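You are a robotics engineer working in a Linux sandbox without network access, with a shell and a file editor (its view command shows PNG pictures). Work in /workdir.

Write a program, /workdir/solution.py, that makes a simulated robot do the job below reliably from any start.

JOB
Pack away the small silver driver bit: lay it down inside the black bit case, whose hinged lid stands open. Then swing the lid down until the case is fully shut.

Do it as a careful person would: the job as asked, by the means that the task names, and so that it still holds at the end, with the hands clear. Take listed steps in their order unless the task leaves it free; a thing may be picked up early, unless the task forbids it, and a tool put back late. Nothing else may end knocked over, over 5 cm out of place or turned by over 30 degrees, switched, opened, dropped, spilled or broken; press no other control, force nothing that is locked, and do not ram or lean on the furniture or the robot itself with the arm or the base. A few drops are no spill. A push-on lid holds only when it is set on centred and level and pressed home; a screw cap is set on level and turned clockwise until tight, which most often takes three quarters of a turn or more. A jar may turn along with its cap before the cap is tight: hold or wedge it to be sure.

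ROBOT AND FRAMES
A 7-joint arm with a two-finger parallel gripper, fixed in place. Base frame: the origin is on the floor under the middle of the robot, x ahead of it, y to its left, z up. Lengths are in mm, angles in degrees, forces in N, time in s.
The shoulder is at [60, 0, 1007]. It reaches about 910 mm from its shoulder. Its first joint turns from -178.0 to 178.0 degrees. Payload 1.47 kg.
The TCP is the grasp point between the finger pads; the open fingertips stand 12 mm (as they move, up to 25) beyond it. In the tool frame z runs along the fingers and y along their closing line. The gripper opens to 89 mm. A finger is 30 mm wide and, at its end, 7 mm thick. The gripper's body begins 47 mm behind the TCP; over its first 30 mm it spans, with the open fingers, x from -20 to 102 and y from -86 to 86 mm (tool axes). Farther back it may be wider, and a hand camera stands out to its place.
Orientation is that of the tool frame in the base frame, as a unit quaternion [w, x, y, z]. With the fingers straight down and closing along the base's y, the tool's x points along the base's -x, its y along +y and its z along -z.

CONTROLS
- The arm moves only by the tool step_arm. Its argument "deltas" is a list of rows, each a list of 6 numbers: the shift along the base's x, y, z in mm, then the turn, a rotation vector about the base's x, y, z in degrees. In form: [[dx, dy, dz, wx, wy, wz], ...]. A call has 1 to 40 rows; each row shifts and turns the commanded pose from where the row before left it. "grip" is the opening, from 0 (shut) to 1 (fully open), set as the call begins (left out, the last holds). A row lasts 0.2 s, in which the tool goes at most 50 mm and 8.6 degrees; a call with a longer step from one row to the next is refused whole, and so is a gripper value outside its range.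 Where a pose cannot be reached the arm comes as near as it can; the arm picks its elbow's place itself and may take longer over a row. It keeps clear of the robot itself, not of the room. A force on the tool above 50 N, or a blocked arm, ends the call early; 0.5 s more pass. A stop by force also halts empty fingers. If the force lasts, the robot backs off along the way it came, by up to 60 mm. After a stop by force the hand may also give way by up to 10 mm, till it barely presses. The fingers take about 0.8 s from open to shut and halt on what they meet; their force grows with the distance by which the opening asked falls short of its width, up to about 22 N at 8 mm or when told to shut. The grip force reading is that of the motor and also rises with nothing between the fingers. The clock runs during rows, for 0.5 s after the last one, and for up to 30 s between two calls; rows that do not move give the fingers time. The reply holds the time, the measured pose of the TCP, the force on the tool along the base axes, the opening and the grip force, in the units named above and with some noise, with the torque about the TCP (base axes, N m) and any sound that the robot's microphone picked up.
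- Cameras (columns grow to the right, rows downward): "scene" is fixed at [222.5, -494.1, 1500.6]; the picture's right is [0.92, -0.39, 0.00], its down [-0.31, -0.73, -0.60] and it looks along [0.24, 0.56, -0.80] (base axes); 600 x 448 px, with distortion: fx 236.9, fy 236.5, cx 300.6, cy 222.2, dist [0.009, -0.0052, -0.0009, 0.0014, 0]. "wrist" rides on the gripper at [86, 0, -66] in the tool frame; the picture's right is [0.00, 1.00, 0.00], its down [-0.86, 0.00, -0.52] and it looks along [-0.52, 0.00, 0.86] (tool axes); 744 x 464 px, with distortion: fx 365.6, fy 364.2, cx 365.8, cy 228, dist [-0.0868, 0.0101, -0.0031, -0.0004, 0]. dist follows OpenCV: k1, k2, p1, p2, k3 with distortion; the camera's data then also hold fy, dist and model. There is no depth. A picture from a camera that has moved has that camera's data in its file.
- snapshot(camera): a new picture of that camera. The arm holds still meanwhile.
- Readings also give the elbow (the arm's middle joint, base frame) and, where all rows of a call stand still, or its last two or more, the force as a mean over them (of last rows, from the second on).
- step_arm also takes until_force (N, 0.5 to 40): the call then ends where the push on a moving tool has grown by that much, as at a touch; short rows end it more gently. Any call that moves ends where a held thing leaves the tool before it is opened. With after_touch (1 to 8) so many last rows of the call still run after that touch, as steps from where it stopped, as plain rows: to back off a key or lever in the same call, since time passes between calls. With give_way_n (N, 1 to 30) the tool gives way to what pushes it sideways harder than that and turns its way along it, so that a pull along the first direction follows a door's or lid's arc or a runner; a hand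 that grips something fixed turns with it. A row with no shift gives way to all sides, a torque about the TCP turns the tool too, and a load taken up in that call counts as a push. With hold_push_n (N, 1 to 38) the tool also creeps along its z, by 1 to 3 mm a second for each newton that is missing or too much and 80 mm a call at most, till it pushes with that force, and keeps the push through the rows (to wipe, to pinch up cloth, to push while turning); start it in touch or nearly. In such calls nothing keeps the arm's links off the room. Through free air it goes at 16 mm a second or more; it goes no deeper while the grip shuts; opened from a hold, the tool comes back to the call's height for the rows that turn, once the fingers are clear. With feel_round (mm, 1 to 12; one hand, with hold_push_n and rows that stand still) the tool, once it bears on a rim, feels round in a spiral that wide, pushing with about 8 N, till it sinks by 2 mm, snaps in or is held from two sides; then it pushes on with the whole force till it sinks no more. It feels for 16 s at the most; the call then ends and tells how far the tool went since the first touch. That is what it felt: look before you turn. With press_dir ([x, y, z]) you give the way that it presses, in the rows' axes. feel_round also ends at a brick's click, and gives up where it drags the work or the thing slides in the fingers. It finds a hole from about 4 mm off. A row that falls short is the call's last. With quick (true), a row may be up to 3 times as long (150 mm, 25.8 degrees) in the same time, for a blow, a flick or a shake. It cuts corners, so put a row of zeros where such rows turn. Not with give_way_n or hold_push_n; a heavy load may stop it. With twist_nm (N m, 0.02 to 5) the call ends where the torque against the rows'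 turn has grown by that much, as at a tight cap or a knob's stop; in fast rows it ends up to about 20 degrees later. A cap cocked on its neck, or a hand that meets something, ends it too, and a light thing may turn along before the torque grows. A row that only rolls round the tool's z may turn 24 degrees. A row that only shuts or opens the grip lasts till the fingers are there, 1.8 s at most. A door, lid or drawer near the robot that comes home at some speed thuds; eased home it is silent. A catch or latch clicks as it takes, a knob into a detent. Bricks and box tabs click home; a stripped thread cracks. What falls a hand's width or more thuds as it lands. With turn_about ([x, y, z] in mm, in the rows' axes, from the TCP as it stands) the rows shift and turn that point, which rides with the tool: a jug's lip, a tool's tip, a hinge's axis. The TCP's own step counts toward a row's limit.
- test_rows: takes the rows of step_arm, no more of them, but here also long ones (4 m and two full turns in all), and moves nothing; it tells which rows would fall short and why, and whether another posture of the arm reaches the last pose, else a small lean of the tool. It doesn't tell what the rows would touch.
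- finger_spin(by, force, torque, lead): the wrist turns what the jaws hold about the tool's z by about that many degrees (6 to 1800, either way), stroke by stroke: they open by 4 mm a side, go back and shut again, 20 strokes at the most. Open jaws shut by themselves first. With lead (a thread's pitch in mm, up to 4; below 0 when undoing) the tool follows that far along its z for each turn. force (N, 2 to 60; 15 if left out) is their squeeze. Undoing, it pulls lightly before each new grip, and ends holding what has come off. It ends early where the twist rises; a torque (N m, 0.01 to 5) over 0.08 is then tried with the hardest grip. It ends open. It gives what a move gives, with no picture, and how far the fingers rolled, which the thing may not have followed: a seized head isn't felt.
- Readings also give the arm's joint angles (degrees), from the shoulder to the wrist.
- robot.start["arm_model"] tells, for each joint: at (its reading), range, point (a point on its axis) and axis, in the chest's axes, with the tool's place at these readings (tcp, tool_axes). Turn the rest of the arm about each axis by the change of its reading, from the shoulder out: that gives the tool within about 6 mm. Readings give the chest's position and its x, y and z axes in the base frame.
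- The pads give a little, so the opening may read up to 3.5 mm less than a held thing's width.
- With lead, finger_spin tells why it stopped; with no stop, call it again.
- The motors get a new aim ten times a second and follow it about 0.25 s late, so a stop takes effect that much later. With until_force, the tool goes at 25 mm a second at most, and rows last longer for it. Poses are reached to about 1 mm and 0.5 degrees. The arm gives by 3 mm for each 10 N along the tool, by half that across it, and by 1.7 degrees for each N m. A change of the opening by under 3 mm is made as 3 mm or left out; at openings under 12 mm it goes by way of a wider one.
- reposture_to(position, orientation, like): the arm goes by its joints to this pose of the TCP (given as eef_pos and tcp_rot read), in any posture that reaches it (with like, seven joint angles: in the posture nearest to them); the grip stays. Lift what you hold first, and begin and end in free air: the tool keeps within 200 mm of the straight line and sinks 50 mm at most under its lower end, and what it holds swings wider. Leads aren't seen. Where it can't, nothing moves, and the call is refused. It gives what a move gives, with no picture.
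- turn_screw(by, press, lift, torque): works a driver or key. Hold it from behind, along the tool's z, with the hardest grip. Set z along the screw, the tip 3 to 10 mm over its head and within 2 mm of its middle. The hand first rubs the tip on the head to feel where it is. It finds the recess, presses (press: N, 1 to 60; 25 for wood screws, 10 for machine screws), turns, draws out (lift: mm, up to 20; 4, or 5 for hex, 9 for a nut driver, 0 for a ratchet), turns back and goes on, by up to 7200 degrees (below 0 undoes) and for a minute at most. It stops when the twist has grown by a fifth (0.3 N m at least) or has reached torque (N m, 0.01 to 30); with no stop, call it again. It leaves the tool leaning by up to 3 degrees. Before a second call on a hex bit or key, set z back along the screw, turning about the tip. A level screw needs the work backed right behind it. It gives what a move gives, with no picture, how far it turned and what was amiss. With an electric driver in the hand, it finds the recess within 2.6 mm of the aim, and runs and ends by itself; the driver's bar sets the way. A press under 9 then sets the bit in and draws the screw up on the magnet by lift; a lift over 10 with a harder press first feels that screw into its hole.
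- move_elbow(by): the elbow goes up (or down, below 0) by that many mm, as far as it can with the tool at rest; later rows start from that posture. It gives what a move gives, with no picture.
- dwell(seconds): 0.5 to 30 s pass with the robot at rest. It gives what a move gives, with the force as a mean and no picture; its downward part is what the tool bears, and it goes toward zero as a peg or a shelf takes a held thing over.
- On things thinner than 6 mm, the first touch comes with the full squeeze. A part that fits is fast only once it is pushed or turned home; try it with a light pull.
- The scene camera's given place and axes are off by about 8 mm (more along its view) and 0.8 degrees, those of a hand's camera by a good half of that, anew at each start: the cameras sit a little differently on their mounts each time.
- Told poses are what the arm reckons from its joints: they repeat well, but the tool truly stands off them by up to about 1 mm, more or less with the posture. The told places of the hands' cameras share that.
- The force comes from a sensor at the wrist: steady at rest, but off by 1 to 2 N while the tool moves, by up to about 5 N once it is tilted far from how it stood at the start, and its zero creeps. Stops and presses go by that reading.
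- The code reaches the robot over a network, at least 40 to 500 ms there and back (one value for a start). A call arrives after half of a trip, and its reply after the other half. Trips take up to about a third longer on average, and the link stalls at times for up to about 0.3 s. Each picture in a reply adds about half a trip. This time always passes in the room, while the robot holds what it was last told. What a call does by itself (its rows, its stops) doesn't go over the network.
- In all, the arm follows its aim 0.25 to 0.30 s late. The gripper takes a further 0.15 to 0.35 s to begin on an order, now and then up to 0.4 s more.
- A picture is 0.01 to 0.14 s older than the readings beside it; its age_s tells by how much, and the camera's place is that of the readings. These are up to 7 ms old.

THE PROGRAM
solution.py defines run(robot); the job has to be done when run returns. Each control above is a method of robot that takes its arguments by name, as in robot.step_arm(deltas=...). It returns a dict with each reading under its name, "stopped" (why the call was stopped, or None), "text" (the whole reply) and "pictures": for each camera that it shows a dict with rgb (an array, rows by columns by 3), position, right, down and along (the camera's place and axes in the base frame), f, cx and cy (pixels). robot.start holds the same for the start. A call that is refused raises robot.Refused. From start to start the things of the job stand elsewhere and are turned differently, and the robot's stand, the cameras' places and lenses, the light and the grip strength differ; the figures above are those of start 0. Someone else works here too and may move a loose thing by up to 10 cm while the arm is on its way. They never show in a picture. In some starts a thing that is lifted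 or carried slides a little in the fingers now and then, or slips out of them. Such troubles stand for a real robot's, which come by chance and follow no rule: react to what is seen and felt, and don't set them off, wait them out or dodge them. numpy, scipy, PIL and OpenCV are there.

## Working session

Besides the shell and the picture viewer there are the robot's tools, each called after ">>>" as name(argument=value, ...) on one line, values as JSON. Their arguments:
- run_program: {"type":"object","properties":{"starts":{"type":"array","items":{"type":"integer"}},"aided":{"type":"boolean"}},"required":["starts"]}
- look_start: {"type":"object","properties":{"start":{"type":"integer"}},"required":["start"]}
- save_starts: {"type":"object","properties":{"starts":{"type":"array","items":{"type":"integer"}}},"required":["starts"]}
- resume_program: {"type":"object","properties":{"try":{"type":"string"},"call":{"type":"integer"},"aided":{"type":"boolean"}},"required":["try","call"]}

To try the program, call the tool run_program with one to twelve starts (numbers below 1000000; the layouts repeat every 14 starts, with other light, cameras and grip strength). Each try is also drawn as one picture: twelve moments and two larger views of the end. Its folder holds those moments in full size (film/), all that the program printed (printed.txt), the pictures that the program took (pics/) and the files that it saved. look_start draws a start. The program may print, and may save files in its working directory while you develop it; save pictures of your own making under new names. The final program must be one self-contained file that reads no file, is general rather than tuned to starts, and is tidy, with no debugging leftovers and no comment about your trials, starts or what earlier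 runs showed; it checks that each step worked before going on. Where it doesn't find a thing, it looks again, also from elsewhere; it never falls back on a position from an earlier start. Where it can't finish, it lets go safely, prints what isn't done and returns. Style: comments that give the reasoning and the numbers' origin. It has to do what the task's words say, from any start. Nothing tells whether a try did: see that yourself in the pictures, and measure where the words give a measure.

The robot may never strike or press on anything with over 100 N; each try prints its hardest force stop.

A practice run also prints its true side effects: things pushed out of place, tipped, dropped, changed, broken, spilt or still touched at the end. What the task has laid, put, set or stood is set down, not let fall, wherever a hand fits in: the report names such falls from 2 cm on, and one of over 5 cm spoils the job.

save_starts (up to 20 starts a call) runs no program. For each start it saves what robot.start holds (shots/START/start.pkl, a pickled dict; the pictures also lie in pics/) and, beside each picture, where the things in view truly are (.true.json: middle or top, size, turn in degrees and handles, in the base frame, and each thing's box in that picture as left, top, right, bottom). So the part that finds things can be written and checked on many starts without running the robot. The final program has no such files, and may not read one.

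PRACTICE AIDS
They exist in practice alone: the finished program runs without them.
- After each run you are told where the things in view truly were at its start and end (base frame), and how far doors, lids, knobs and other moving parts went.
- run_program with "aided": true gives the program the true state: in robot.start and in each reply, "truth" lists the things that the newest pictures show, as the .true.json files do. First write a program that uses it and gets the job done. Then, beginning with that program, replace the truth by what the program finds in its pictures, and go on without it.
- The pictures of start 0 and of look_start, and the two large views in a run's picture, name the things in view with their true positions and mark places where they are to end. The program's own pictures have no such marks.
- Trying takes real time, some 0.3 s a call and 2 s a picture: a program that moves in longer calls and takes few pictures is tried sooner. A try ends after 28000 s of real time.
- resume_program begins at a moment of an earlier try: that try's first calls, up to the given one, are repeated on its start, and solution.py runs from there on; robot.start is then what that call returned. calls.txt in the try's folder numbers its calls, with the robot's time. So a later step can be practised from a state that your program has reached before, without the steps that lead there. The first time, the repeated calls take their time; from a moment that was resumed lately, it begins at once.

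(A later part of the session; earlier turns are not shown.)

```bash
sed -n 420,900p /tmp/built.py
```

```text
        """Along the hinge, from the hinge to the lid's free edge, and out of the lid's top."""
        c, s = np.cos(np.radians(self.lid)), np.sin(np.radians(self.lid))
        return self.axes @ np.array([[1, 0, 0], [0, -c, s], [0, s, c]])

    def on_lid(self, points):
        return np.asarray(points, float) @ self.lid_axes.T + self.to_base([0, HALF_WIDTH, RIM])

    def to_lid(self, points):
        return (points - self.to_base([0, HALF_WIDTH, RIM])) @ self.lid_axes

    def distance_to_lid(self, points):
        halves = np.array([HALF_LENGTH, HALF_WIDTH + LID_TAB / 2, LID_THICKNESS / 2])
        return box_distance(self.to_lid(points) - halves * (0, 1, 1), halves)

    def boxes(self):
        """The corners of body and lid as they look: rounded edges take 2 mm off each outline."""
        x, y = HALF_LENGTH - 2, HALF_WIDTH - 2
        return np.array([self.to_base(box_corners((-x, x), (-y, y), (0, RIM))),
                         self.on_lid(box_corners((-x, x), (2, 2 + 2 * y), (1, LID_THICKNESS - 1)))])

    def gap_to(self, other):
        """How far the corners lie from those of another estimate."""
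        return float(np.linalg.norm(self.boxes() - other.boxes(), axis=-1).max())

    def holds(self, points):
        """Whether points lie over the case's floor."""
        return box_distance(self.to_own(points)[..., :2], (HALF_LENGTH, HALF_WIDTH)) < -WALL


def darkness(view):
    """1 for black plastic (under a third of the wood's brightness), 0 for wood."""
    return np.clip((0.62 - view.even.max(2)) / 0.3, 0, 1)


@functools.lru_cache(maxsize=7)  # a survey's pictures are gone through again and again
def brightness(view):
    return cv2.GaussianBlur(view.even.mean(2), (0, 0), 0.8)


def case_guesses(views, bench, count=6):
    """Rough poses at which body and upright lid are dark in all views, and their surroundings not."""
    grid = Grid(np.mean([view.position for view in views], axis=0), 520, 5)
    darks = [darkness(view) * view.clear for view in views]
    layers = []
    for z in (25, 95, 135):
        seen = np.array([grid.warp(view, view.clear, bench + z) for view in views])
        dark = np.array([grid.warp(view, d, bench + z) for view, d in zip(views, darks)])
        solid = (dark.sum(0) / np.maximum(seen.sum(0), 1)) ** 3
        layers.append(np.where(seen.sum(0) > 0.9, solid - 0.5, 0).astype(np.float32))
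    stencil = Grid((0, 0), 130, grid.cell).points(0.0)
    yaws, scores = np.arange(-180, 180, 6.0), []
    for yaw in yaws:
        x, y = np.abs(stencil @ heading(yaw)), stencil @ heading(yaw + 90)
        body = np.maximum(x - HALF_LENGTH, np.abs(y) - HALF_WIDTH)
        lid = np.maximum(x - HALF_LENGTH, np.abs(y - HALF_WIDTH - LID_THICKNESS / 2) - LID_THICKNESS / 2)
        score = 0
        for layer, shape, weight in zip(layers, (body, lid, lid), (0.5, 0.25, 0.25)):
            inside, around = shape < 0, (shape > 6) & (shape < 28)
            kernel = (inside / inside.sum() - around / around.sum()).astype(np.float32)
            score = score + weight * cv2.filter2D(layer, -1, kernel, borderType=cv2.BORDER_CONSTANT)
        scores.append(score)
    scores = np.array(scores)
    peaks = np.argwhere((scores == ndimage.maximum_filter(scores, 7, mode="wrap")) & (scores > 0.1))
    peaks = sorted(peaks, key=lambda p: -scores[tuple(p)])[:count]
    return [Case(grid.points(bench)[row, column], yaws[k]) for k, row, column in peaks]


def outline(case, view):
    """Points on the case's silhouette, as weights of its 16 corners, and their outward normals."""
    corners = case.boxes()
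    u, v, depth = view.project(corners)
    if depth.min() < 20:
        return np.zeros((0, 16)), np.zeros((0, 2))
    pixels, per_mm = np.stack([u, v], -1).astype(np.float32), view.K[0, 0] / depth.mean()
    hulls = [cv2.convexHull(p, returnPoints=False)[:, 0] for p in pixels]
    weights, normals = [], []
    for k, hull in enumerate(hulls):
        other = pixels[1 - k][hulls[1 - k]]
        for a, b in zip(hull, np.roll(hull, -1)):
            side = pixels[k, b] - pixels[k, a]
            length = np.linalg.norm(side) / per_mm
            normal = unit([side[1], -side[0]])
            normal *= np.sign(normal @ (pixels[k, a] - pixels[k].mean(0)))
            places = np.arange(8, length - 7, 6) / length  # not on the rounded corners
            if np.allclose(case.to_lid(corners[k, [a, b]])[:, 1], 2 * HALF_WIDTH - 2) and a // 4 != b // 4:
                places = places[np.abs(places - 0.5) > 0.16]  # nor at the tab on the lid's free edge
            for t in places:
                spot = pixels[k, a] + t * side
                if all(cv2.pointPolygonTest(other, (spot + normal * per_mm * out).tolist(), False) < 0
                       for out in (1, 7)):
                    weights.append(np.eye(16)[8 * k + a] * (1 - t) + np.eye(16)[8 * k + b] * t)
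                    normals.append(normal)
    return np.reshape(weights, (-1, 16)), np.reshape(normals, (-1, 2))


def outline_edges(case, view, reach):
    """The dark-to-light edge within reach (mm) of each silhouette point that is in sight.

    Gives the points' weights and normals, and each edge's pixel, offset and
    strength: 1 against wood, little against the dark floor.
    """
    weights, normals = outline(case, view)
    if not len(weights):
        return weights, normals, np.zeros((0, 2)), np.zeros(0), np.zeros(0)
    u, v, depth = view.project(weights @ case.boxes().reshape(16, 3))
    steps = np.arange(-reach - 2, reach + 2.1, 0.5)
    us, vs = (a[:, None] + np.outer(normals[:, k] * view.K[0, 0] / depth, steps)
              for k, a in enumerate((u, v)))
    in_sight = sample(view.clear, us, vs).min(1) > 0.99
    shade = sample(brightness(view), us, vs)
    inner, outer = shade[:, :-8], shade[:, 8:]
    rise = (outer - inner) * (inner < 0.6)
    best = (rise * (1 - 0.4 * (steps[4:-4] / reach) ** 2)).argmax(1)
    rows = np.arange(len(best))
    found = np.c_[us[rows, best + 4], vs[rows, best + 4]]
    strength = (np.clip((rise[rows, best] - 0.03) / 0.3, 0, 1)
                * np.clip((outer[rows, best] - 0.45) / 0.2, 0.03, 1))
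    return tuple(a[in_sight] for a in (weights, normals, found, steps[best + 4], strength))


def outline_fit(case, views):
    """The share of the silhouette that lies on an edge in the pictures.

    Stretches with no clear edge anywhere near, as against the floor, count for half.
    """
    edges = [outline_edges(case, view, 7) for view in views]
    offset, strength = (np.concatenate([e[k] for e in edges]) for k in (3, 4))
    clear = strength > 0.15
    return float((clear & (np.abs(offset) <= 2.5)).sum() / max(clear.sum() + 0.5 * (~clear).sum(), 30))


def fit_case(case, views, reaches=(16, 12, 8, 5, 4)):
    """Shift and turn the case and swing its lid until its silhouette lies on the pictures' edges."""
    def moved(start, x):
        return Case(start.foot + [x[0], x[1], 0], start.yaw + x[2], start.lid + x[3])

    def misses(x, start, edges):
        corners = moved(start, x).boxes().reshape(16, 3)
        out = [x / [10, 10, 7, 2]]  # a light pull to the guess, for what no edge pins down
        for view, (weights, normals, found, _, strength) in zip(views, edges):
            u, v, depth = view.project(weights @ corners)
            miss = ((np.c_[u, v] - found) * normals).sum(1) * depth / view.K[0, 0]
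            out.append(np.sqrt(strength * np.log1p((miss / 2) ** 2)) * np.sign(miss))
        return np.concatenate(out)

    for reach in reaches:
        edges = [outline_edges(case, view, reach) for view in views]
        # The lid is let go last, or it would swing to the first edge that it meets.
        bounds = np.array([30, 30, 20, 4 if reach < 6 else 0.01])
        case = moved(case, least_squares(misses, np.zeros(4), bounds=(-bounds, bounds),
                                         args=(case, edges)).x)
    case.fit = outline_fit(case, views)
    return case


def find_cases(views, bench):
    """What may be the open case in the views, the best-fitting first."""
    cases = sorted((fit_case(guess, views) for guess in case_guesses(views, bench)), key=lambda case: -case.fit)
    # The lid stays put from about 65 to 105 degrees, and one fit swings it by 8 at most.
    cases += [fit_case(replace(case, lid=lid), views) for case in cases[:2] for lid in (70, 80, 101)]
    return sorted(cases, key=lambda case: -case.fit)


def lid_stands(case, grid, tops):
    """Whether the height map has a ridge where this case's lid would stand.

    From above, a case turned end for end has nearly the same outline.
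    """
    ridge = case.on_lid([(x, 2 * HALF_WIDTH, LID_THICKNESS / 2) for x in range(-70, 71, 10)])
    found = sample(ndimage.maximum_filter(tops, 5), *grid.index(ridge))
    return np.median(np.abs(found - ridge[:, 2])) < 20


# ------------------------------------------------------------------- the bit

BIT_LENGTH, BIT_SHANK, BIT_THICKNESS = 50.0, 37.0, 6.35  # a quarter-inch hexagon with a slim tip


@dataclass
class Bit:
    centre: np.ndarray  # the middle of its shank
    yaw: float          # from the shank to the tip
    score: float = 0.0

    @property
    def ends(self):
        return self.centre + np.outer((-BIT_SHANK / 2, BIT_LENGTH - BIT_SHANK / 2), heading(self.yaw))

    def gap_to(self, other):
        """How far its ends lie from those of another sighting, whichever end is taken for the tip."""
        return min(np.linalg.norm(self.ends - ends, axis=1).max() for ends in (other.ends, other.ends[::-1]))


def steel_colours(view):
    """Log brightness, blueness and greenness, all 0 for wood; steel is a little bluer."""
    log = np.log((view.even + 0.15) / 1.15)
    red, green, blue = cv2.split(cv2.GaussianBlur(log, (0, 0), 0.8))
    return np.dstack([log.mean(2), 2 * (blue - red), 2 * green - blue - red])


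def bit_likeness(images, centres, yaws):
    """For each view, how much each candidate looks like the bit (up to 1; NaN if out of sight).

    Steel mirrors the room, so it may be lighter or darker than the ground.  What
    counts is that the whole shank differs from the ground to either side, that
    it is grey, that both sides look alike and that it ends where the bit would.
    """
    along = np.arange(-28.5, 41, 3.0)
    behind, shank, tip, beyond = along < -21, abs(along) < 18, abs(along - 25) < 5, along > 34
    across = np.array([-9.5, -7.5, -2.4, -1.2, 0, 1.2, 2.4, 7.5, 9.5])
    ahead = heading(yaws)
    points = (centres[:, None, None] + ahead[:, None, None] * along[:, None, None]
              + np.cross(UP, ahead)[:, None, None] * across[:, None])
    out = []
    for view, image in images:
        colour, in_sight = view.read(image, points)
        bar, left, right = colour[:, :, 2:-2], colour[:, :, :2].mean(2), colour[:, :, -2:].mean(2)
        contrast = np.minimum(*(np.linalg.norm(bar - side[:, :, None], axis=-1).mean(2)
                                for side in (left, right)))
        strong = np.maximum(contrast[:, shank].mean(1), 0.02)
        share = np.minimum(contrast / strong[:, None], 1)
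        shape = (share[:, shank].mean(1) - 0.7 * share[:, behind].mean(1) - 0.3 * share[:, beyond].mean(1)
                 + 0.25 * np.minimum(share[:, tip].mean(1), 0.7))
        unlike = np.linalg.norm(left - right, axis=-1)[:, shank].mean(1)
        blueness, greenness = bar[:, shank].mean((1, 2))[:, 1:].T
        tinted = np.maximum(np.abs(blueness - 0.2) - 0.25, 0) + np.maximum(np.abs(greenness) - 0.06, 0)
        score = (np.maximum(shape, 0) * strong / (strong + 0.06 + 0.5 * unlike)
                 / (1 + (tinted / 0.1) ** 2))
        out.append(np.where(in_sight[:, shank].all((1, 2)), score, np.nan))
    return np.array(out)


def bit_guesses(images, z, grid, allowed, count=25):
    """Places and yaws of thin bars at height z, within the grid's allowed cells."""
    width = int(22 / grid.cell) | 1
    odd = seen = 0
    for view, image in images:
        laid = grid.warp(view, image, z)[..., :2]
        coarse = np.clip(laid * 60 + 140, 0, 255).astype(np.uint8)
        ground = np.dstack([cv2.medianBlur(np.ascontiguousarray(coarse[..., k]), width) for k in (0, 1)])
        clear = cv2.erode(grid.warp(view, view.clear, z), np.ones((5, 5)))
        odd = odd + np.minimum(np.linalg.norm(laid - (ground - np.float32(139.5)) / 60, axis=2), 0.4) * clear
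        seen = seen + clear
    odd = odd / np.maximum(seen, min(2, len(images)))
    stencil = Grid((0, 0), 20 * grid.cell, grid.cell).points(0.0)
    best, best_yaw = np.zeros_like(odd), np.zeros_like(odd)
    for yaw in np.arange(0, 180, 7.5):
        x, y = np.abs(stencil @ heading(yaw)), np.abs(stencil @ heading(yaw + 90))
        inside = (x < BIT_SHANK / 2) * np.clip((3.5 - y) / grid.cell, 0, 1)
        around = (x < BIT_SHANK / 2) * (y > 6) * (y < 11)
        score = cv2.filter2D(odd, -1, (inside / inside.sum() - around / around.sum()).astype(np.float32))
        best_yaw[score > best] = yaw
        best = np.maximum(best, score)
    best *= allowed
    peaks = np.argwhere((best == ndimage.maximum_filter(best, int(20 / grid.cell))) & (best > 0.04))
    peaks = sorted(peaks, key=lambda p: -best[tuple(p)])[:count]
    places = grid.points(z)
    return [Bit(places[tuple(p)].copy(), float(best_yaw[tuple(p)])) for p in peaks]


def fit_bit(bit, images, witnesses):
    """Move a guess to where it looks most like the bit, by the mean of that many of the best views."""
    for slides, shifts, turns in ((np.arange(-12, 13, 3), (-1.5, 0, 1.5), (-5, 0, 5, 175, 180, 185)),
                                  ((-1.5, 0, 1.5), (-0.7, 0, 0.7), (-3, -1.5, 0, 1.5, 3))):
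        tries = np.array(list(itertools.product(slides, shifts, turns)), float)
        centres = bit.centre + tries[:, :1] * heading(bit.yaw) + tries[:, 1:2] * heading(bit.yaw + 90)
        each = bit_likeness(images, centres, bit.yaw + tries[:, 2])
        scores = np.sort(np.nan_to_num(each), axis=0)[-witnesses:].mean(0)
        k = scores.argmax()
        bit = Bit(centres[k], float(bit.yaw + tries[k, 2]), float(scores[k]))
    return bit


def refine_bit(bit, images):
    """Lay the bit's outline over what differs from the ground in the views that show it well."""
    each = np.nan_to_num(bit_likeness(images, bit.centre[None], np.array([bit.yaw]))[:, 0])
    patch = Grid((0, 0), 50, 0.5).points(0.0)[70:-70]
    points = patch @ np.array([heading(bit.yaw), heading(bit.yaw + 90), UP]) + bit.centre
    odd = 0
    for view, image in itertools.compress(images, each >= 0.6 * each.max()):
        colour, in_sight = view.read(image, points)
        sides = colour[8:16].mean(0), colour[-16:-8].mean(0)
        gap = np.minimum(*(np.linalg.norm(colour - side, axis=-1) for side in sides))
        odd = odd + np.minimum(gap, 0.35) * in_sight

    def overlap(x):
        along = (patch - [x[0], x[1], 0]) @ heading(x[2])
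        across = np.abs((patch - [x[0], x[1], 0]) @ heading(x[2] + 90))
        depth = np.minimum(np.where(along < BIT_SHANK / 2, 3.6, 2.2) - across,
                           BIT_LENGTH / 2 - np.abs(along - (BIT_LENGTH - BIT_SHANK) / 2))
        inside, around = np.clip(0.5 + depth, 0, 1), np.clip(4 + depth, 0, 1)
        return (odd * inside).sum() / inside.sum() - (odd * around).sum() / around.sum()

    best = np.array(max(itertools.product(range(-18, 19, 3), (-2, 0, 2), (-4, 0, 4, 176, 180, 184)),
                        key=overlap), float)
    for step in (1, 0.5):
        best = max((best + step * np.array(d) for d in itertools.product((-1.5, 0, 1.5), (-0.7, 0, 0.7),
                                                                        (-1.5, 0, 1.5))), key=overlap)
    return Bit(bit.centre + best[0] * heading(bit.yaw) + best[1] * heading(bit.yaw + 90),
               bit.yaw + best[2], bit.score)


def best_bit(views, ground, grid, least_score, allowed=1, witnesses=4):
    """The likeliest bit lying at the ground's height in the grid's allowed cells, or None."""
    images = [(view, steel_colours(view)) for view in views]
    guesses = bit_guesses(images, ground + BIT_THICKNESS / 2, grid, allowed)
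    bits = sorted((fit_bit(guess, images, witnesses) for guess in guesses), key=lambda bit: -bit.score)
    return refine_bit(bits[0], images) if bits and bits[0].score > least_score else None


# ------------------------------------------------------------------- the arm

# A pose is six numbers: the place of the nearly shut fingertips, the bearing of
# the hand's camera side, and the tilt from upright as a level rotation vector.
TIP = 25.0


def pose_axes(poses):
    """The tool's axes at each pose."""
    poses = np.atleast_2d(poses)
    c, s, _ = heading(poses[:, 3]).T
    upright = np.stack([c, s, 0 * c, s, -c, 0 * c, 0 * c, 0 * c, 0 * c - 1], -1).reshape(-1, 3, 3)
    return Rotation.from_rotvec(np.radians(np.c_[poses[:, 4:], 0 * c])).as_matrix() @ upright


def pose_tcps(poses):
    return np.atleast_2d(poses)[:, :3] - TIP * pose_axes(poses)[:, :, 2]


def placed(points, poses):
    """Tool-frame points in the base frame, one set for each pose."""
    return points @ np.swapaxes(pose_axes(poses), 1, 2) + pose_tcps(poses)[:, None]


def pose_of(tcp, axes, near_yaw):
    """The pose of a tool frame, its bearing taken within half a turn of the one given."""
    tilt = Rotation.align_vectors([axes[:, 2]], [-UP])[0]
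    yaw = near_yaw + wrapped(bearing(tilt.inv().apply(axes[:, 0])) - near_yaw)
    return np.r_[tcp + TIP * axes[:, 2], yaw, np.degrees(tilt.as_rotvec()[:2])]


def shifted(pose, shift):
    return pose + np.r_[shift, 0, 0, 0]


def at_height(pose, z):
    return np.r_[pose[:2], z, pose[3:]]


class Kinematics:
    """The arm's chain as robot.start describes it: what it can reach, and by which way."""

    def __init__(self, start):
        model, chest = start["arm_model"], np.array(start["chest axes"]).T
        origin = np.array(start["chest position"])
        self.at, self.range = np.array(model["at"]), np.array(model["range"])
        self.points = np.array(model["point"]) @ chest.T + origin
        self.pivots = unit(np.array(model["axis"]) @ chest.T)
        self.tcp = chest @ model["tcp"] + origin
        self.axes = Rotation.from_matrix(chest @ np.array(model["tool_axes"]).T).as_matrix()
        self.shoulder = self.points[0]

    def azimuth(self, points):
        offset = np.asarray(points)[..., :2] - self.shoulder[:2]
        return np.degrees(np.arctan2(offset[..., 1], offset[..., 0]))

    def radius(self, points):
        return np.linalg.norm(np.asarray(points)[..., :2] - self.shoulder[:2], axis=-1)

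    def polar(self, azimuth, radius, z):
        return level(self.shoulder) + radius * heading(azimuth) + z * UP

    def forward(self, joints):
        """TCP, tool axes, and a point and direction of each joint's axis, for rows of angles."""
        spin, shift = np.tile(np.eye(3), (len(joints), 1, 1)), np.zeros((len(joints), 3))
        points, pivots = [], []
        for angle, point, pivot in zip(np.radians(joints - self.at).T, self.points, self.pivots):
            points.append(spin @ point + shift)
            pivots.append(spin @ pivot)
            spin = spin @ Rotation.from_rotvec(np.outer(angle, pivot)).as_matrix()
            shift = points[-1] - spin @ point
        return spin @ self.tcp + shift, spin @ self.axes, np.stack(points, 1), np.stack(pivots, 1)

    def solve(self, poses):
        """Whether each pose is in reach with the elbow up, and the joint angles there."""
        tcps, axes, azimuth = pose_tcps(poses), pose_axes(poses), self.azimuth(poses)
        joints = np.tile([0, 20, 0, 75, 0, 70, 0.0], (len(poses), 1))
        joints[:, 0], joints[:, 6] = azimuth, azimuth - poses[:, 3]
        free, lever = [0, 1, 3, 4, 5, 6], 200.0  # the lever puts turns on a par with shifts
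        for _ in range(16):
            tcp, own, points, pivots = self.forward(joints)
            miss = np.c_[tcps - tcp, lever * Rotation.from_matrix(axes @ np.swapaxes(own, 1, 2)).as_rotvec()]
            slope = np.concatenate([np.cross(pivots, tcp[:, None] - points), lever * pivots], 2)[:, free]
            step = np.degrees(np.linalg.solve(slope @ np.swapaxes(slope, 1, 2) + 30 * np.eye(6),
                                              slope @ miss[..., None])[..., 0])
            joints[:, free] += step / np.maximum(1, np.abs(step).max(1, keepdims=True) / 20)
            joints[:, 3] = np.maximum(joints[:, 3], 36)  # the arm is stretched at 23 degrees
        within = (joints > self.range[:, 0] + 6) & (joints < self.range[:, 1] - 6)
        # The last joint's range is kept by the choice of the hand's bearing.
        return (np.linalg.norm(miss, axis=1) < 1) & within[:, :6].all(1), joints

    def leaned(self, poses):
        """The poses with the fingers leaning outward as far as the reach calls for, or None.

        Leaning brings the wrist nearer to the shoulder, by about 4 mm a degree.
        """
        azimuth = np.radians(self.azimuth(poses))
        per_degree = np.c_[np.zeros((len(poses), 4)), np.sin(azimuth), -np.cos(azimuth)]
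        low, high = np.zeros(len(poses)), np.where(self.solve(poses)[0], 0.0, 48.0)
        for _ in range(6 if high.any() else 0):
            middle = (low + high) / 2
            reached = self.solve(poses + per_degree * middle[:, None])[0]
            low, high = np.where(reached, low, middle), np.where(reached, middle, high)
        poses = poses + per_degree * high[:, None]
        return poses if self.solve(poses)[0].all() else None

    def route(self, *stops, step=12.0):
        """Reachable poses from stop to stop, in arcs about the shoulder's axis, or None.

        Steps are kept to the given length and to 4 degrees, well within a row's limits.
        """
        poses = [stops[0]]
        for a, b in zip(stops, stops[1:]):
            count = int(max(np.linalg.norm(b[:3] - a[:3]) / step, np.linalg.norm(b[3:] - a[3:]) / 4)) + 1
            ends = np.array([[self.azimuth(p), self.radius(p), *p[2:]] for p in (a, b)])
            poses += [np.r_[self.polar(*p[:3]), p[3:]] for p in np.linspace(*ends, count + 1)[1:]]
        return self.leaned(np.array(poses))


class Arm:
    """The robot's controls in terms of poses."""

    def __init__(self, robot):
        self.robot, self.state = robot, robot.start
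        self.kinematics = Kinematics(robot.start)
        self.mount = np.zeros(6)  # the hand camera's mounting error
        self.clicks = 0           # how many moves have ended with a click heard
        picture = robot.start["pictures"]["wrist"]
        self.camera_place = (picture["position"] - self.tcp) @ self.axes
        self.camera_axes = self.axes.T @ np.column_stack([picture[k] for k in ("right", "down", "along")])

    @property
    def tcp(self):
        return np.array(self.state["eef_pos"], float)

    @property
    def axes(self):
        return Rotation.from_quat(np.roll(self.state["tcp_rot"], -1)).as_matrix()

    @property
    def opening(self):
        return float(self.state["grip_width"])

    @property
    def pose(self):
        joints = self.state["joint angles"]
        return pose_of(self.tcp, self.axes, self.kinematics.azimuth(self.tcp) - joints[6])

    def follow(self, poses, guard=None):
        """Go through the poses; with a guard, stop at a touch of that force.  True if it arrived."""
        options = {} if guard is None else {"until_force": guard}
        for first in range(0, len(poses), 38):  # a call takes 40 rows
            part = poses[first:first + 38]
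            tcps = np.vstack([self.tcp, pose_tcps(part)])
            axes = np.concatenate([self.axes[None], pose_axes(part)])
            turns = Rotation.from_matrix(axes[1:] @ np.swapaxes(axes[:-1], 1, 2)).as_rotvec(degrees=True)
            rows = np.c_[np.diff(tcps, axis=0), turns].tolist()
            self.state = self.robot.step_arm(deltas=rows + [[0.0] * 6], **options)
            self.clicks += any("heard" in line and "click" in line for line in self.state["text"].splitlines())
            if self.state["stopped"] or np.linalg.norm(self.tcp - tcps[-1]) > 3:
                return False
        return True

    def go(self, *stops, guard=None, step=12.0):
        poses = self.kinematics.route(self.pose, *stops, step=step)
        return poses is not None and self.follow(poses[1:], guard)

    def swing(self, pose):
        """Go to a pose high over the bench by the joints, which sets the elbow upright as well."""
        goal = self.kinematics.leaned(pose[None])
        if goal is None:
```

```bash
sed -n 900,1230p /tmp/built.py
```

```text
        if goal is None:
            return False
        orientation = np.roll(Rotation.from_matrix(pose_axes(goal)[0]).as_quat(), 1)
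        try:
            self.state = self.robot.reposture_to(position=pose_tcps(goal)[0].tolist(),
                                                 orientation=orientation.tolist(),
                                                 like=self.kinematics.solve(goal)[1][0].tolist())
        except self.robot.Refused:
            return self.go(goal[0], step=30)
        return not self.state["stopped"]

    def set_opening(self, opening):
        """Drive the fingers to that gap; five still rows give them time to get there."""
        self.state = self.robot.step_arm(deltas=[[0.0] * 6] * 5, grip=opening / FULL_OPENING)

    def look(self):
        view = View(self.robot.snapshot(camera="wrist")["pictures"]["wrist"],
                    (self.tcp, self.axes, self.opening))
        view.remount(self.mount)
        return view

    def viewpoint(self, eye, target, roll=0.0):
        """The pose that has the camera at the eye, looking at the target, fingers toward the base."""
        azimuth, along = self.kinematics.azimuth(eye), unit(target - eye)
        right = unit(np.cross(-heading(azimuth + roll), along))
        axes = Rotation.from_matrix(
            np.column_stack([right, np.cross(along, right), along]) @ self.camera_axes.T).as_matrix()
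        return pose_of(eye - axes @ self.camera_place, axes, azimuth)


# ----------------------------------------------------------------- clearance

class Room:
    """What stands on the bench: the case by its measures, all else by the height map."""

    LAYER, FAR = 4.0, 40.0  # the field's spacing in height, and the distance that is plenty
    LOW = 20.0              # lower relief is mostly shadow, which the map draws as a swell

    def __init__(self, bench, grid, tops, case):
        self.bench, self.grid, self.case = bench, grid, case
        # The map blurs the case by some 10 mm and its lid's top by 25 mm; both are cut out.
        own = case.to_own(grid.points(bench))[..., :2]
        body = box_distance(own, (HALF_LENGTH, HALF_WIDTH))
        ys = case.to_own(case.boxes()[1])[:, 1]
        lid = box_distance(own - (0, ys.mean()), (HALF_LENGTH, np.ptp(ys) / 2 + 1))
        self.relief = np.where((np.minimum(body, lid) < 10) | ((lid < 25) & (tops > bench + 110)),
                               0, tops - bench).astype(np.float32)
        # The distance field, layer by layer: the nearest thing is beside a point or in a layer under it.
        heights, span = np.arange(0, LEVELS[-1] + self.FAR, self.LAYER), int(self.FAR / self.LAYER)
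        self.field = np.full((len(heights), grid.size, grid.size), self.FAR, np.float32)
        for k, z in enumerate(heights):
            solid = (self.relief >= max(z, self.LOW)).astype(np.uint8)
            outside, inside = (cv2.distanceTransform(mask, cv2.DIST_L2, 5) for mask in (1 - solid, solid))
            level_gap = np.minimum(np.where(solid, 0.5 - inside, outside - 0.5), 99) * grid.cell
            gap = np.where(solid, np.maximum(level_gap, z - self.relief), level_gap)
            for up, layer in enumerate(self.field[k:k + span]):
                np.minimum(layer, np.hypot(np.maximum(gap, 0), up * self.LAYER) if up else gap, out=layer)

    def distance(self, points, lid=True):
        """How far points are from the nearest thing; the bench and the case's floor don't count."""
        column, row = self.grid.index(points)
        gap = ndimage.map_coordinates(self.field, [(points[..., 2] - self.bench) / self.LAYER, row, column],
                                      order=1, mode="nearest")
        own = self.case.to_own(points)
        rim = np.abs(box_distance(own[..., :2], (HALF_LENGTH - WALL / 2, HALF_WIDTH - WALL / 2)))
        exact = box_distance(np.stack([rim, own[..., 2]], -1), (WALL / 2, RIM))
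        if lid:
            exact = np.minimum(exact, self.case.distance_to_lid(points))
        # Unlike things in the map, the case isn't drawn too wide: any overlap with it is a deep one.
        return np.minimum(gap, np.where(exact > 0, exact, -self.FAR))

    def clearance(self, points, poses, lid=True):
        """The least distance of the tool-frame points from any thing, at each pose."""
        return np.concatenate([self.distance(placed(points, poses[k:k + 16]), lid).min(1)
                               for k in range(0, len(poses), 16)])  # small batches spare the memory

    def hides(self, eye, points):
        """Whether a thing stands between the eye and any of the points."""
        return self.distance(np.linspace(points, np.broadcast_to(eye, points.shape), 80)).min() < 1


def crowding(clearance):
    """The cost of passing near a thing.  The map is good to about 4 mm and draws things too wide."""
    cost = 0.1 * np.maximum(30 - clearance, 0) + np.maximum(10 - clearance, 0) + 3 * np.maximum(4 - clearance, 0)
    return np.where(clearance > -4, cost, np.inf)


# ------------------------------------------------------------------ planning

OVER_LID = 190.0  # a fingertip height that clears the upright lid (157 mm) with the bit in hand
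FREE_AIR = 250.0  # over the shoulder: the fingertips are then higher than anything on the bench


@dataclass
class Grasp:
    pose: np.ndarray
    opening: float    # the fingers' gap on the way down
    width: float      # and their gap on the bit
    pitch: float
    roll: float
    held: np.ndarray  # points round the held bit in the tool frame, with room for it to slide
    cost: float

    @property
    def release(self):
        """The gap for letting go; any under 12 mm would be reached by way of a wider one."""
        return self.width + 6.2


def choices(*ranges):
    """Every combination of the values, as one array for each range."""
    return np.array(list(itertools.product(*ranges)), float).T


def lowest_point(poses, opening):
    """The height of the fingers' lowest corner at each pose."""
    corners = np.vstack([box_corners(*box) for box in finger_boxes(opening)])
    return placed(corners, poses)[..., 2].min(1)


def standing_poses(kinematics, spots, yaws, pitches, rolls, opening):
    """Poses with the fingers standing on the ground at each spot, and which are in reach.

    Pitch tilts the hand along the fingers' width, with their +x corner going
    down; roll tilts it along their closing line.
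    """
    azimuth = kinematics.azimuth(spots)
    c, s, _ = heading(yaws).T
    poses = np.c_[spots, azimuth + wrapped(yaws - azimuth), rolls * c - pitches * s, rolls * s + pitches * c]
    poses[:, 2] += spots[:, 2] - lowest_point(poses, opening)
    reached, joints = kinematics.solve(poses)
    return poses, reached & (np.abs(joints[:, 6]) < kinematics.range[6, 1] - 10)


def way_up(kinematics, room, pose):
    """The stops from a pose among the things to the free air: straight up, then up and inward."""
    gate = kinematics.polar(kinematics.azimuth(pose), min(kinematics.radius(pose), 480),
                            kinematics.shoulder[2] + FREE_AIR)
    return at_height(pose, max(pose[2], room.bench + OVER_LID)), np.r_[gate, pose[3], 0, 0]


def cheapest(kinematics, room, points, poses, costs, tries=15):
    """Index and cost of the best pose, counting how near things come on the way to it.

    An infinite cost marks a pose that is out of the question.
    """
    at_pose, usable = costs.copy(), np.isfinite(costs)
    if usable.any():
        at_pose[usable] += crowding(room.clearance(points, poses[usable]))
    best, least = None, np.inf
    for k in np.argsort(at_pose)[:tries]:
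        if at_pose[k] >= least:
            break
        route = kinematics.route(poses[k], *way_up(kinematics, room, poses[k]))
        total = np.inf if route is None else costs[k] + crowding(room.clearance(points, route).min())
        if total < least:
            best, least = k, total
    return best, least


def pinches(bit):
    """The kinds of pinch: each with its opening, width, and the spots, yaws, pitches, rolls and costs to try.

    The pads must reach below the bit's axis, 3 mm over the ground; that limits the tilt.
    """
    ground = bit.centre - UP * BIT_THICKNESS / 2
    # Across the shank.  Fingers that are a little askew turn the bit square as they shut,
    # and a pitched hand grips with its low corner, so that is what goes to the shank's middle.
    side, skew, slide, pitch, roll = choices((0, 180), (0, -12, 12), (0, -5, 5, -10, 10),
                                             range(-28, 29, 7), (0, -4, 4, -7, 7))
    spots = ground + np.outer(slide - np.clip(pitch, -8, 8) * np.cos(np.radians(side)), heading(bit.yaw))
    costs = 0.2 * np.abs(skew) + 0.25 * np.abs(slide) + 0.2 * np.abs(pitch - 7) + 0.15 * roll ** 2
    yield 20.0, BIT_THICKNESS, spots, bit.yaw + side + skew, pitch, roll, costs
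    yield 15.0, BIT_THICKNESS, spots, bit.yaw + side + skew, pitch, roll, costs + 2 + np.abs(skew)
    # End to end, for a bit that lies along a wall: the pads hold it right out to their edges.
    side, skew, slide, aside, pitch = choices((90, 270), (0, -7, 7), (0, -2, 2), (0, -6, 6, -10, 10, -13, 13),
                                              (0, -3, 3, -7, 7, -14, 14, -21, 21, -28, 28))
    yaws = bit.yaw + side + skew
    spots = (ground + np.outer(slide + (BIT_LENGTH - BIT_SHANK) / 2, heading(bit.yaw))
             - aside[:, None] * heading(yaws))
    lift = (15 - aside * np.sign(pitch)) * np.sin(np.radians(np.abs(pitch)))
    costs = 20 + np.abs(skew) + np.abs(slide) + 0.03 * aside ** 2 + 0.1 * np.abs(pitch) + 2 * lift
    yield 60.0, BIT_LENGTH, spots, yaws, pitch, 0 * pitch, np.where(lift < 1.8, costs, np.inf)


def plan_grasps(kinematics, room, bit, tried):
    """The best grasp of each kind for which there is room, the very best first."""
    around = box_points((-BIT_SHANK / 2 - 5, BIT_LENGTH - BIT_SHANK / 2 + 5), (-4, 4), (-3, 4), 8)
    grasps = []
    for opening, width, spots, yaws, pitch, roll, costs in pinches(bit):
        poses, usable = standing_poses(kinematics, spots, yaws, pitch, roll, opening)
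        for pose in tried:  # what didn't work once is tried again only if nothing else is nearly as good
            costs = costs + 8 * (np.linalg.norm(poses - pose, axis=1) < 20)
        k, cost = cheapest(kinematics, room, hand_points(opening), poses, np.where(usable, costs, np.inf))
        if k is not None:
            square = turn(UP, yaws[k] - 90 * round((yaws[k] - bit.yaw) / 90))
            held = (around @ square.T + bit.centre - pose_tcps(poses[k])) @ pose_axes(poses[k])[0]
            grasps.append(Grasp(poses[k], opening, width, pitch[k], roll[k], held, cost))
    return sorted(grasps, key=lambda grasp: grasp.cost)


def plan_place(kinematics, room, grasp):
    """The pose at which to lay the held bit on the case's floor, well clear of lid and walls."""
    case = room.case
    x, y, yaw, nod, roll = choices((0, -25, 25), (6, 0, -6, -12), range(180, 361, 10),
                                   (0, -6, 6, -12, 12), range(-15, 16, 5))
    spots = case.to_base(np.c_[x, y, np.full(len(x), FLOOR)])
    poses, usable = standing_poses(kinematics, spots, case.yaw + yaw, grasp.pitch + nod, roll, grasp.width)
    # The bit should lie level as it is let go, and be turned little on its way.
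    costs = (0.04 * np.abs(x) + 0.05 * np.abs(y) + 0.3 * np.abs(nod) + 0.1 * np.abs(roll)
             + 0.015 * np.abs(poses[:, 3] - grasp.pose[3]))
    points = np.vstack([hand_points(grasp.release), grasp.held])
    k, _ = cheapest(kinematics, room, points, poses, np.where(usable, costs, np.inf))
    return None if k is None else poses[k]


def plan_carry(kinematics, room, grasp, start, place):
    """The height at which to carry the bit: as low as is clear, so that a slip is a short fall."""
    points = np.vstack([hand_points(grasp.width), grasp.held])

    def cost(z):
        route = kinematics.route(at_height(start, z), at_height(place, z))
        return np.inf if route is None else crowding(room.clearance(points, route).min()) + 0.02 * z

    return min(room.bench + np.arange(OVER_LID + 25, RIM + 14, -15), key=cost)  # on a tie, the highest


def lid_swing(kinematics, case, along, radius, yaw):
    """Poses at which the shut fingers just touch the lid's top, from upright to nearly shut."""
    lids = [replace(case, lid=angle) for angle in np.linspace(case.lid, 10, 11)]
    poses = np.array([np.r_[lid.on_lid([along, radius, LID_THICKNESS]), yaw, 0, 0] for lid in lids])
    fingers = hand_points(0.0)
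    fingers = fingers[fingers[:, 2] > -20]
    for _ in range(2):  # leaning moves the touching point, and that changes the lean
        poses = kinematics.leaned(poses)
        if poses is None:
            return None, lids
        for pose, lid, points in zip(poses, lids, placed(fingers, poses)):
            own = lid.to_lid(points)
            pose[:3] += lid.lid_axes[:, 2] * (LID_THICKNESS - own[own[:, 1] < 2 * HALF_WIDTH + 4, 2].min())
    return kinematics.leaned(poses), lids


def plan_push(kinematics, room):
    """Poses for pushing the lid over, the first of them 18 mm behind it.

    The fingers push 25 mm below the lid's free edge, near its middle: there the
    hand's body stays above the lid, and the last press falls within the case's foot.
    """
    case, points = room.case, hand_points(0.0)
    body = points[points[:, 2] <= -20]
    best, least = None, np.inf
    for along, twist in itertools.product((0, -35, 35), range(-150, 151, 30)):
        swing, lids = lid_swing(kinematics, case, along, 2 * HALF_WIDTH - 25, kinematics.azimuth(case.foot) + twist)
        if swing is None:
            continue
        behind = shifted(swing[0], 18 * case.lid_axes[:, 2])
        entry = kinematics.route(behind, *way_up(kinematics, room, behind))
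        if entry is None:
            continue
        gap = min(room.clearance(points, entry).min(), room.clearance(points, swing, lid=False).min(),
                  *(lid.distance_to_lid(near).min() for lid, near in zip(lids, placed(body, swing))))
        cost = crowding(gap) + 0.03 * abs(along) + 0.003 * abs(twist) + 0.1 * np.linalg.norm(entry[0, 4:])
        if cost < least:
            best, least = np.vstack([entry[0], swing]), cost
    return best


# ------------------------------------------------------------------- the job

class Setback(Exception):
    """A step didn't work, or things are no longer where they were seen."""


class Impasse(Setback):
    """A setback that no further attempt can mend."""


# The camera's stations over a spot: distance from the shoulder's axis, degrees to
# the side, and the picture's roll.  They span what the arm reaches at that height;
# turning the camera between pictures is what makes its mounting error show.
RING = ((600, 16, 30), (495, 14, 15), (470, 0, 0), (495, -14, -15), (600, -16, -30),
        (640, -5, -10), (640, 5, 10))
EYE_HEIGHT = 365.0  # over the shoulder: about as high as the arm holds the camera over the bench
TRAVEL_GUARD, TOUCH = 6.0, 2.5  # N; the force reading is off by up to 2 N while moving
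# The least scores for the bit.  A clear view of it gives about 0.8; the edge of another thing
# or a mark on the case's floor, about 0.5.  Where the bit is expected, less will do.
ON_BENCH, IN_CASE, EXPECTED = 0.63, 0.5, 0.4
ATTEMPTS = 10


class Job:
    def __init__(self, robot):
        self.arm = Arm(robot)
        self.kinematics = self.arm.kinematics
        self.high_views = []     # the latest pictures from above, for calibration and the wood's colour
        self.bench = self.room = self.bit = self.grasp = None
        self.spot = None         # the middle of the next survey; None calls for a search
        self.touch_offset = 0.0  # by how much the bench feels higher than it looks
        self.doubted = []        # places at which a glance has missed what was expected
        self.tried = []          # the poses of grasps that have failed
        self.laid = False

    # ---- looking from above

    def look_from(self, eye, target, roll):
        """A picture from high up; a station that is out of reach is drawn in toward the base."""
        inward = -heading(self.kinematics.azimuth(eye))
        for pull in range(0, 400, 20):
            pose = self.arm.viewpoint(eye + pull * inward, target, roll)
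            if self.kinematics.solve(pose[None])[0][0]:
                break
        self.arm.swing(pose)
        self.high_views = self.high_views[-13:] + [self.arm.look()]
        return self.high_views[-1]

    def gauge(self):
        """Even out the pictures from above.  Up to the first map, they also calibrate camera and bench."""
        if self.room is None:
            self.arm.mount = calibrate(self.high_views)
            for view in self.high_views:
                view.remount(self.arm.mount)
            self.bench = bench_height(self.high_views)
        even_out(self.high_views, self.bench)

    def ring(self, spot, stations=RING):
        azimuth, z = self.kinematics.azimuth(spot), self.kinematics.shoulder[2] + EYE_HEIGHT
        # Aiming short keeps the spot clear of the fingers, which reach to mid-picture when shut.
        target = level(spot) + UP * self.bench - (140 if self.holding else 30) * heading(azimuth)
        views = [self.look_from(self.kinematics.polar(azimuth + side, radius, z), target, roll)
                 for radius, side, roll in stations]
```

```bash
sed -n 1230,1531p /tmp/built.py
```

```text
                 for radius, side, roll in stations]
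        self.gauge()
        return views

    def search(self):
        """Sweep the camera round the robot, following the pale bench; gives the spot to survey."""
        arm, polar, shoulder = self.arm, self.kinematics.polar, self.kinematics.shoulder[2]
        start = float(self.kinematics.azimuth(arm.tcp))
        arm.go(at_height(arm.pose, max(arm.pose[2], shoulder + FREE_AIR)), step=30)
        arm.swing(np.r_[polar(start, 350, shoulder + FREE_AIR + 30), start, 0, 0])
        start, views = np.clip(start, -60, 60), {}
        while True:
            ends = [k for k in ((min(views) - 1, max(views) + 1) if views else (0,)) if abs(start + 20 * k) < 115]
            if not ends:
                raise Setback("the open case is nowhere to be seen")
            # The picture's right half looks on toward lower azimuths, its left half toward higher.
            k = ends[0] if len(ends) == 1 else max(
                ends, key=lambda k: np.array_split(views[k - np.sign(k)].grey, 2, axis=1)[k < 0].mean())
            near, far = ((500, 620), (570, 570))[k % 2]
            views[k] = self.look_from(polar(start + 20 * k, near, shoulder + EYE_HEIGHT),
                                      polar(start + 20 * k, far, shoulder - 90), 15 * (k % 3 - 1))
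            if len(views) >= 5:
                self.gauge()
                recent = list(views.values())[-7:]
                cases = find_cases(recent, self.bench)
                # Other dark things fit by less than half; the longer the sweep, the less is asked.
                if cases and cases[0].fit > 0.8 - 0.04 * len(views):
                    bit = best_bit(recent, self.bench, Grid(cases[0].foot, 350, 1.25), ON_BENCH, witnesses=2)
                    return (cases[0].foot + bit.centre) / 2 if bit else cases[0].foot

    def search_bit(self):
        """Look for the bit over the case and to either side of it; gives the spot to survey."""
        foot = self.room.case.foot
        for side in (0, -20, 20, -45, 45):
            spot = self.kinematics.polar(self.kinematics.azimuth(foot) + side, self.kinematics.radius(foot), 0)
            bit = best_bit(self.ring(spot), self.bench, Grid(spot, 330, 1.25), ON_BENCH)
            if bit:
                return (foot + 2 * bit.centre) / 3
        return foot

    def survey(self):
        """Photograph the place of work afresh, map it, and find the case and the bit."""
        spot, self.spot = self.search() if self.spot is None else self.spot, None
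        views = self.ring(spot)
        measure_heights(views, self.bench)
        grid = Grid(spot, 420, 3)
        tops = height_map(views, self.bench, grid)
        cases = [case for case in find_cases(views, self.bench) if case.fit > 0.45 and lid_stands(case, grid, tops)]
        if not cases:
            raise Setback("the open case isn't to be seen")
        case = cases[0]
        self.room = Room(self.bench, grid, tops, case)
        fine = Grid(spot, 330, 1.25)
        cells = fine.points(0.0)
        bare = (sample(self.room.relief, *grid.index(cells)) < Room.LOW) & ~case.holds(cells)
        self.bit = best_bit(views, self.bench, fine, ON_BENCH, bare) or self.bit_in_case(views, IN_CASE)
        self.spot = (case.foot + self.bit.centre) / 2 if self.bit else case.foot
        if self.bit and not case.holds(self.bit.centre):
            self.laid = False
        if not (self.bit or self.holding or self.laid):
            self.spot = self.search_bit()
            raise Setback("the bit isn't to be seen")

    def bit_in_case(self, views, least_score):
        case = self.room.case
        grid = Grid(case.foot, 130, 0.8)
        return best_bit(views, self.bench + FLOOR, grid, least_score, case.holds(grid.points(0.0)))

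    # ---- looking on the way

    def glance(self):
        """A picture from wherever the hand is."""
        view = self.arm.look()
        even_out(self.high_views + [view], self.bench)
        return view

    def doubt(self, place, reason):
        """A thing seems to have left its place.  If a survey finds it there still, that stands."""
        if all(np.linalg.norm(place - earlier) > 8 for earlier in self.doubted):
            self.doubted.append(place)
            raise Setback(reason)

    def check_case(self, view):
        """See that case and lid are as surveyed, if the picture shows a good part of their outline."""
        case = self.room.case
        if len(outline_edges(case, view, 7)[0]) >= 40:
            seen = fit_case(case, [view], (8, 5, 4))
            if seen.fit < 0.33 or seen.gap_to(case) > 9:  # one picture places it to about 4 mm
                self.doubt(case.foot, "the case isn't as it was")

    def sight_bit(self, view):
        """The bit as the picture shows it at its surveyed place, or None."""
        bit = self.bit
        grid = Grid(bit.centre, 60, 0.8)
        near = np.linalg.norm(grid.points(bit.centre[2]) - bit.centre, axis=-1) < 15
        seen = best_bit([view], bit.centre[2] - BIT_THICKNESS / 2, grid, EXPECTED, near)
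        return seen if seen and seen.gap_to(bit) < 8 else None

    def check_bit(self, view):
        """See that the bit is as surveyed, unless it is hidden."""
        in_sight = view.read(view.clear, self.bit.centre[None])[1][0]
        if in_sight and not self.room.hides(view.position, self.bit.ends + 2 * UP) and not self.sight_bit(view):
            self.doubt(self.bit.centre, "the bit isn't where it was")

    # ---- moving

    @property
    def holding(self):
        # The pads give by up to 3.5 mm, and the shank is 1 mm wider over its corners; empty fingers read 0.
        return self.grasp is not None and -4.5 < self.arm.opening - self.grasp.width < 2.7

    def travel(self, *stops):
        if not self.arm.go(*stops, guard=TRAVEL_GUARD):
            raise Setback("the hand was stopped on its way")

    def come_over(self, pose, opening=None):
        """From the free air to just over the things, above the pose."""
        over, gate = way_up(self.kinematics, self.room, pose)
        if not self.arm.swing(gate):
            raise Setback("the hand was stopped on its way")
        if opening is not None:
            self.arm.set_opening(opening)
        self.travel(over)

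    def rise(self):
        """Straight up out of the things, then on into the free air."""
        for _ in range(3):  # a move ends early if the bit slips out
            pose = self.arm.pose
            if pose[2] > self.kinematics.shoulder[2] + FREE_AIR - 20:
                return
            self.arm.go(*way_up(self.kinematics, self.room, pose), step=20)
        raise Setback("the hand can't get clear")

    def touch_down(self, pose, force=TOUCH):
        """Feel down for the ground, to 10 mm under the pose; gives how far over the pose the fingers stop."""
        self.arm.go(shifted(pose, (self.touch_offset - 10) * UP), guard=force, step=5)
        return self.arm.pose[2] - pose[2] - self.touch_offset

    # ---- the steps

    def pick_up(self, grasp):
        arm = self.arm
        self.come_over(grasp.pose, grasp.opening)
        view = self.glance()
        self.check_case(view)
        self.check_bit(view)
        self.tried.append(grasp.pose)
        self.travel(shifted(grasp.pose, 35 * UP))
        seen = self.sight_bit(self.glance())
        if seen:  # from this near, the picture shows best how far to one side the bit lies
            across = heading(self.bit.yaw + 90)
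            grasp.pose = shifted(grasp.pose, across * ((seen.centre - self.bit.centre) @ across))
        self.travel(shifted(grasp.pose, 20 * UP))
        short = self.touch_down(grasp.pose)
        if not -9 < short < 4.5:  # the bench's height is seen to about 3 mm; on the bit they would stop 6 mm short
            raise Setback("the fingers didn't come down on the ground beside the bit")
        self.touch_offset += short
        # A slight press keeps the lower fingertip on the ground; shutting adds to it or takes from it.
        press = 1 + 0.25 * abs(grasp.roll) - max(tip_length(grasp.width) - tip_length(grasp.opening), 0)
        arm.go(shifted(arm.pose, -press * UP))
        arm.set_opening(0)
        self.grasp = grasp
        if not self.holding:
            arm.set_opening(grasp.opening)
            raise Setback("the fingers didn't get the bit")
        self.tried.pop()

    def carry(self, *stops):
        """Travel with the bit in hand."""
        arrived = self.arm.go(*stops, guard=TRAVEL_GUARD)
        if not (arrived and self.holding):
            raise Setback("the hand was stopped on its way" if self.holding else "the bit has slipped out")

    def carry_over(self, pose, watch=False):
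        """Bring the bit to above the pose; with watch, keep an eye on the case on the way."""
        if self.arm.pose[2] > self.kinematics.shoulder[2] + FREE_AIR - 20:
            self.come_over(pose)
        else:
            z = plan_carry(self.kinematics, self.room, self.grasp, self.arm.pose, pose)
            self.carry(at_height(self.arm.pose, z))
            if watch:
                self.check_case(self.glance())
            self.carry(at_height(pose, z))
        if watch:
            self.check_case(self.glance())

    def set_down(self, pose):
        """Lower the bit until it is felt to lie on the ground, and only then let go."""
        self.carry(shifted(pose, 20 * UP))
        short = self.touch_down(pose)
        if short > 6 and self.holding:  # the bit has tipped in the fingers: a firmer press levels it
            short = self.touch_down(pose, 8.0)
        if not self.holding:
            raise Setback("the bit has slipped out")
        if short > 12:  # more than a tipped bit accounts for: the hand rests on something
            raise Setback("the bit was stopped short of the ground")
        self.arm.set_opening(self.grasp.release)
        self.grasp = None

    def put_back(self):
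        """Return a held bit to where it was taken from, rather than swing it about high up."""
        try:
            if self.holding:
                self.carry_over(self.grasp.pose)
                self.set_down(self.grasp.pose)
        except Setback as setback:
            print(f"The bit can't be put back: {setback}.")

    def lay_down(self, place):
        self.carry_over(place, watch=True)
        self.set_down(place)
        self.laid = True
        views = []
        for z in (110, OVER_LID):  # two heights, since steel may vanish against the floor from one
            self.travel(at_height(place, self.bench + z))
            views.append(self.glance())
        self.check_case(views[-1])
        if not self.bit_in_case(views, EXPECTED):
            raise Setback("the bit doesn't show in the case")

    def pack_bit(self):
        """Lay the bit in the case.  One that has fallen in is taken up and laid anew."""
        kinematics, room = self.kinematics, self.room
        fallen_in = not self.holding and room.case.holds(self.bit.centre)
        if not (fallen_in and len(self.tried) >= 3):
            for grasp in [self.grasp] if self.holding else plan_grasps(kinematics, room, self.bit, self.tried):
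                place = plan_place(kinematics, room, grasp)
                if place is not None:
                    if not self.holding:
                        self.pick_up(grasp)
                    self.lay_down(place)
                    return
        if not fallen_in:
            raise Setback("there is no room for the hand at the bit or in the case")
        print("The bit has slipped into the case, where the fingers can't take it up again.")
        self.laid = True

    def press_lid(self, pose):
        """Press on the lid where the push has ended; True if it feels as low as a shut lid is."""
        home = shifted(pose, (self.bench + RIM + LID_THICKNESS - lowest_point(pose, 0.0)[0]) * UP)
        for force in (8.0, 20.0):
            ajar = self.touch_down(home, force)
            if ajar < 1.5:  # where the fingers press, that is about a degree
                return ajar > -6  # any lower, and they have missed the case
        return False

    def shut_lid(self):
        """Push the lid over and press it home; two of click, feel and sight have to bear that out."""
        case, clicks = self.room.case, self.arm.clicks
        push = plan_push(self.kinematics, self.room)
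        if push is None:
            raise Setback("there is no room for the hand behind the lid")
        self.rise()
        self.come_over(push[0], 0.0)
        self.check_case(self.glance())
        self.travel(*push)
        felt = self.press_lid(push[-1])
        heard = self.arm.clicks > clicks
        self.withdraw()
        views = self.ring(case.foot, (RING[1], RING[3]))
        shut = fit_case(replace(case, lid=0.0), views, (12, 8))
        seen = shut.fit > max(0.5, outline_fit(case, views))
        if sum((heard, felt, seen)) < 2:
            raise Impasse("the lid is down but won't go home") if seen else Setback("the lid isn't shut")

    def withdraw(self):
        """Empty the hand and draw it clear."""
        if self.room is not None:
            self.put_back()
            self.rise()
            if not self.holding:
                self.grasp = None
                self.arm.set_opening(FULL_OPENING)  # open fingers hide least of the picture

    def attempt(self):
        """Take up the job from whatever state things are in."""
        self.withdraw()
        self.survey()
        if not self.laid:
            self.pack_bit()
        self.shut_lid()


def run(robot):
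    job, setbacks = Job(robot), []
    while len(setbacks) < ATTEMPTS:
        try:
            job.attempt()
        except (Setback, robot.Refused) as setback:
            print(f"Setback: {setback}.")
            setbacks.append(str(setback))
            if isinstance(setback, Impasse) or setbacks[-4:] == 4 * setbacks[-1:]:
                break
        else:
            print("The bit lies in the case and the lid is shut.")
            return
    try:
        job.withdraw()
    except (Setback, robot.Refused) as setback:
        print(f"Stopped while withdrawing: {setback}.")
    print("Not done: " + ("the bit is in the case, but the lid isn't known to be shut." if job.laid
                          else "the bit isn't packed away and the lid isn't shut."))
```

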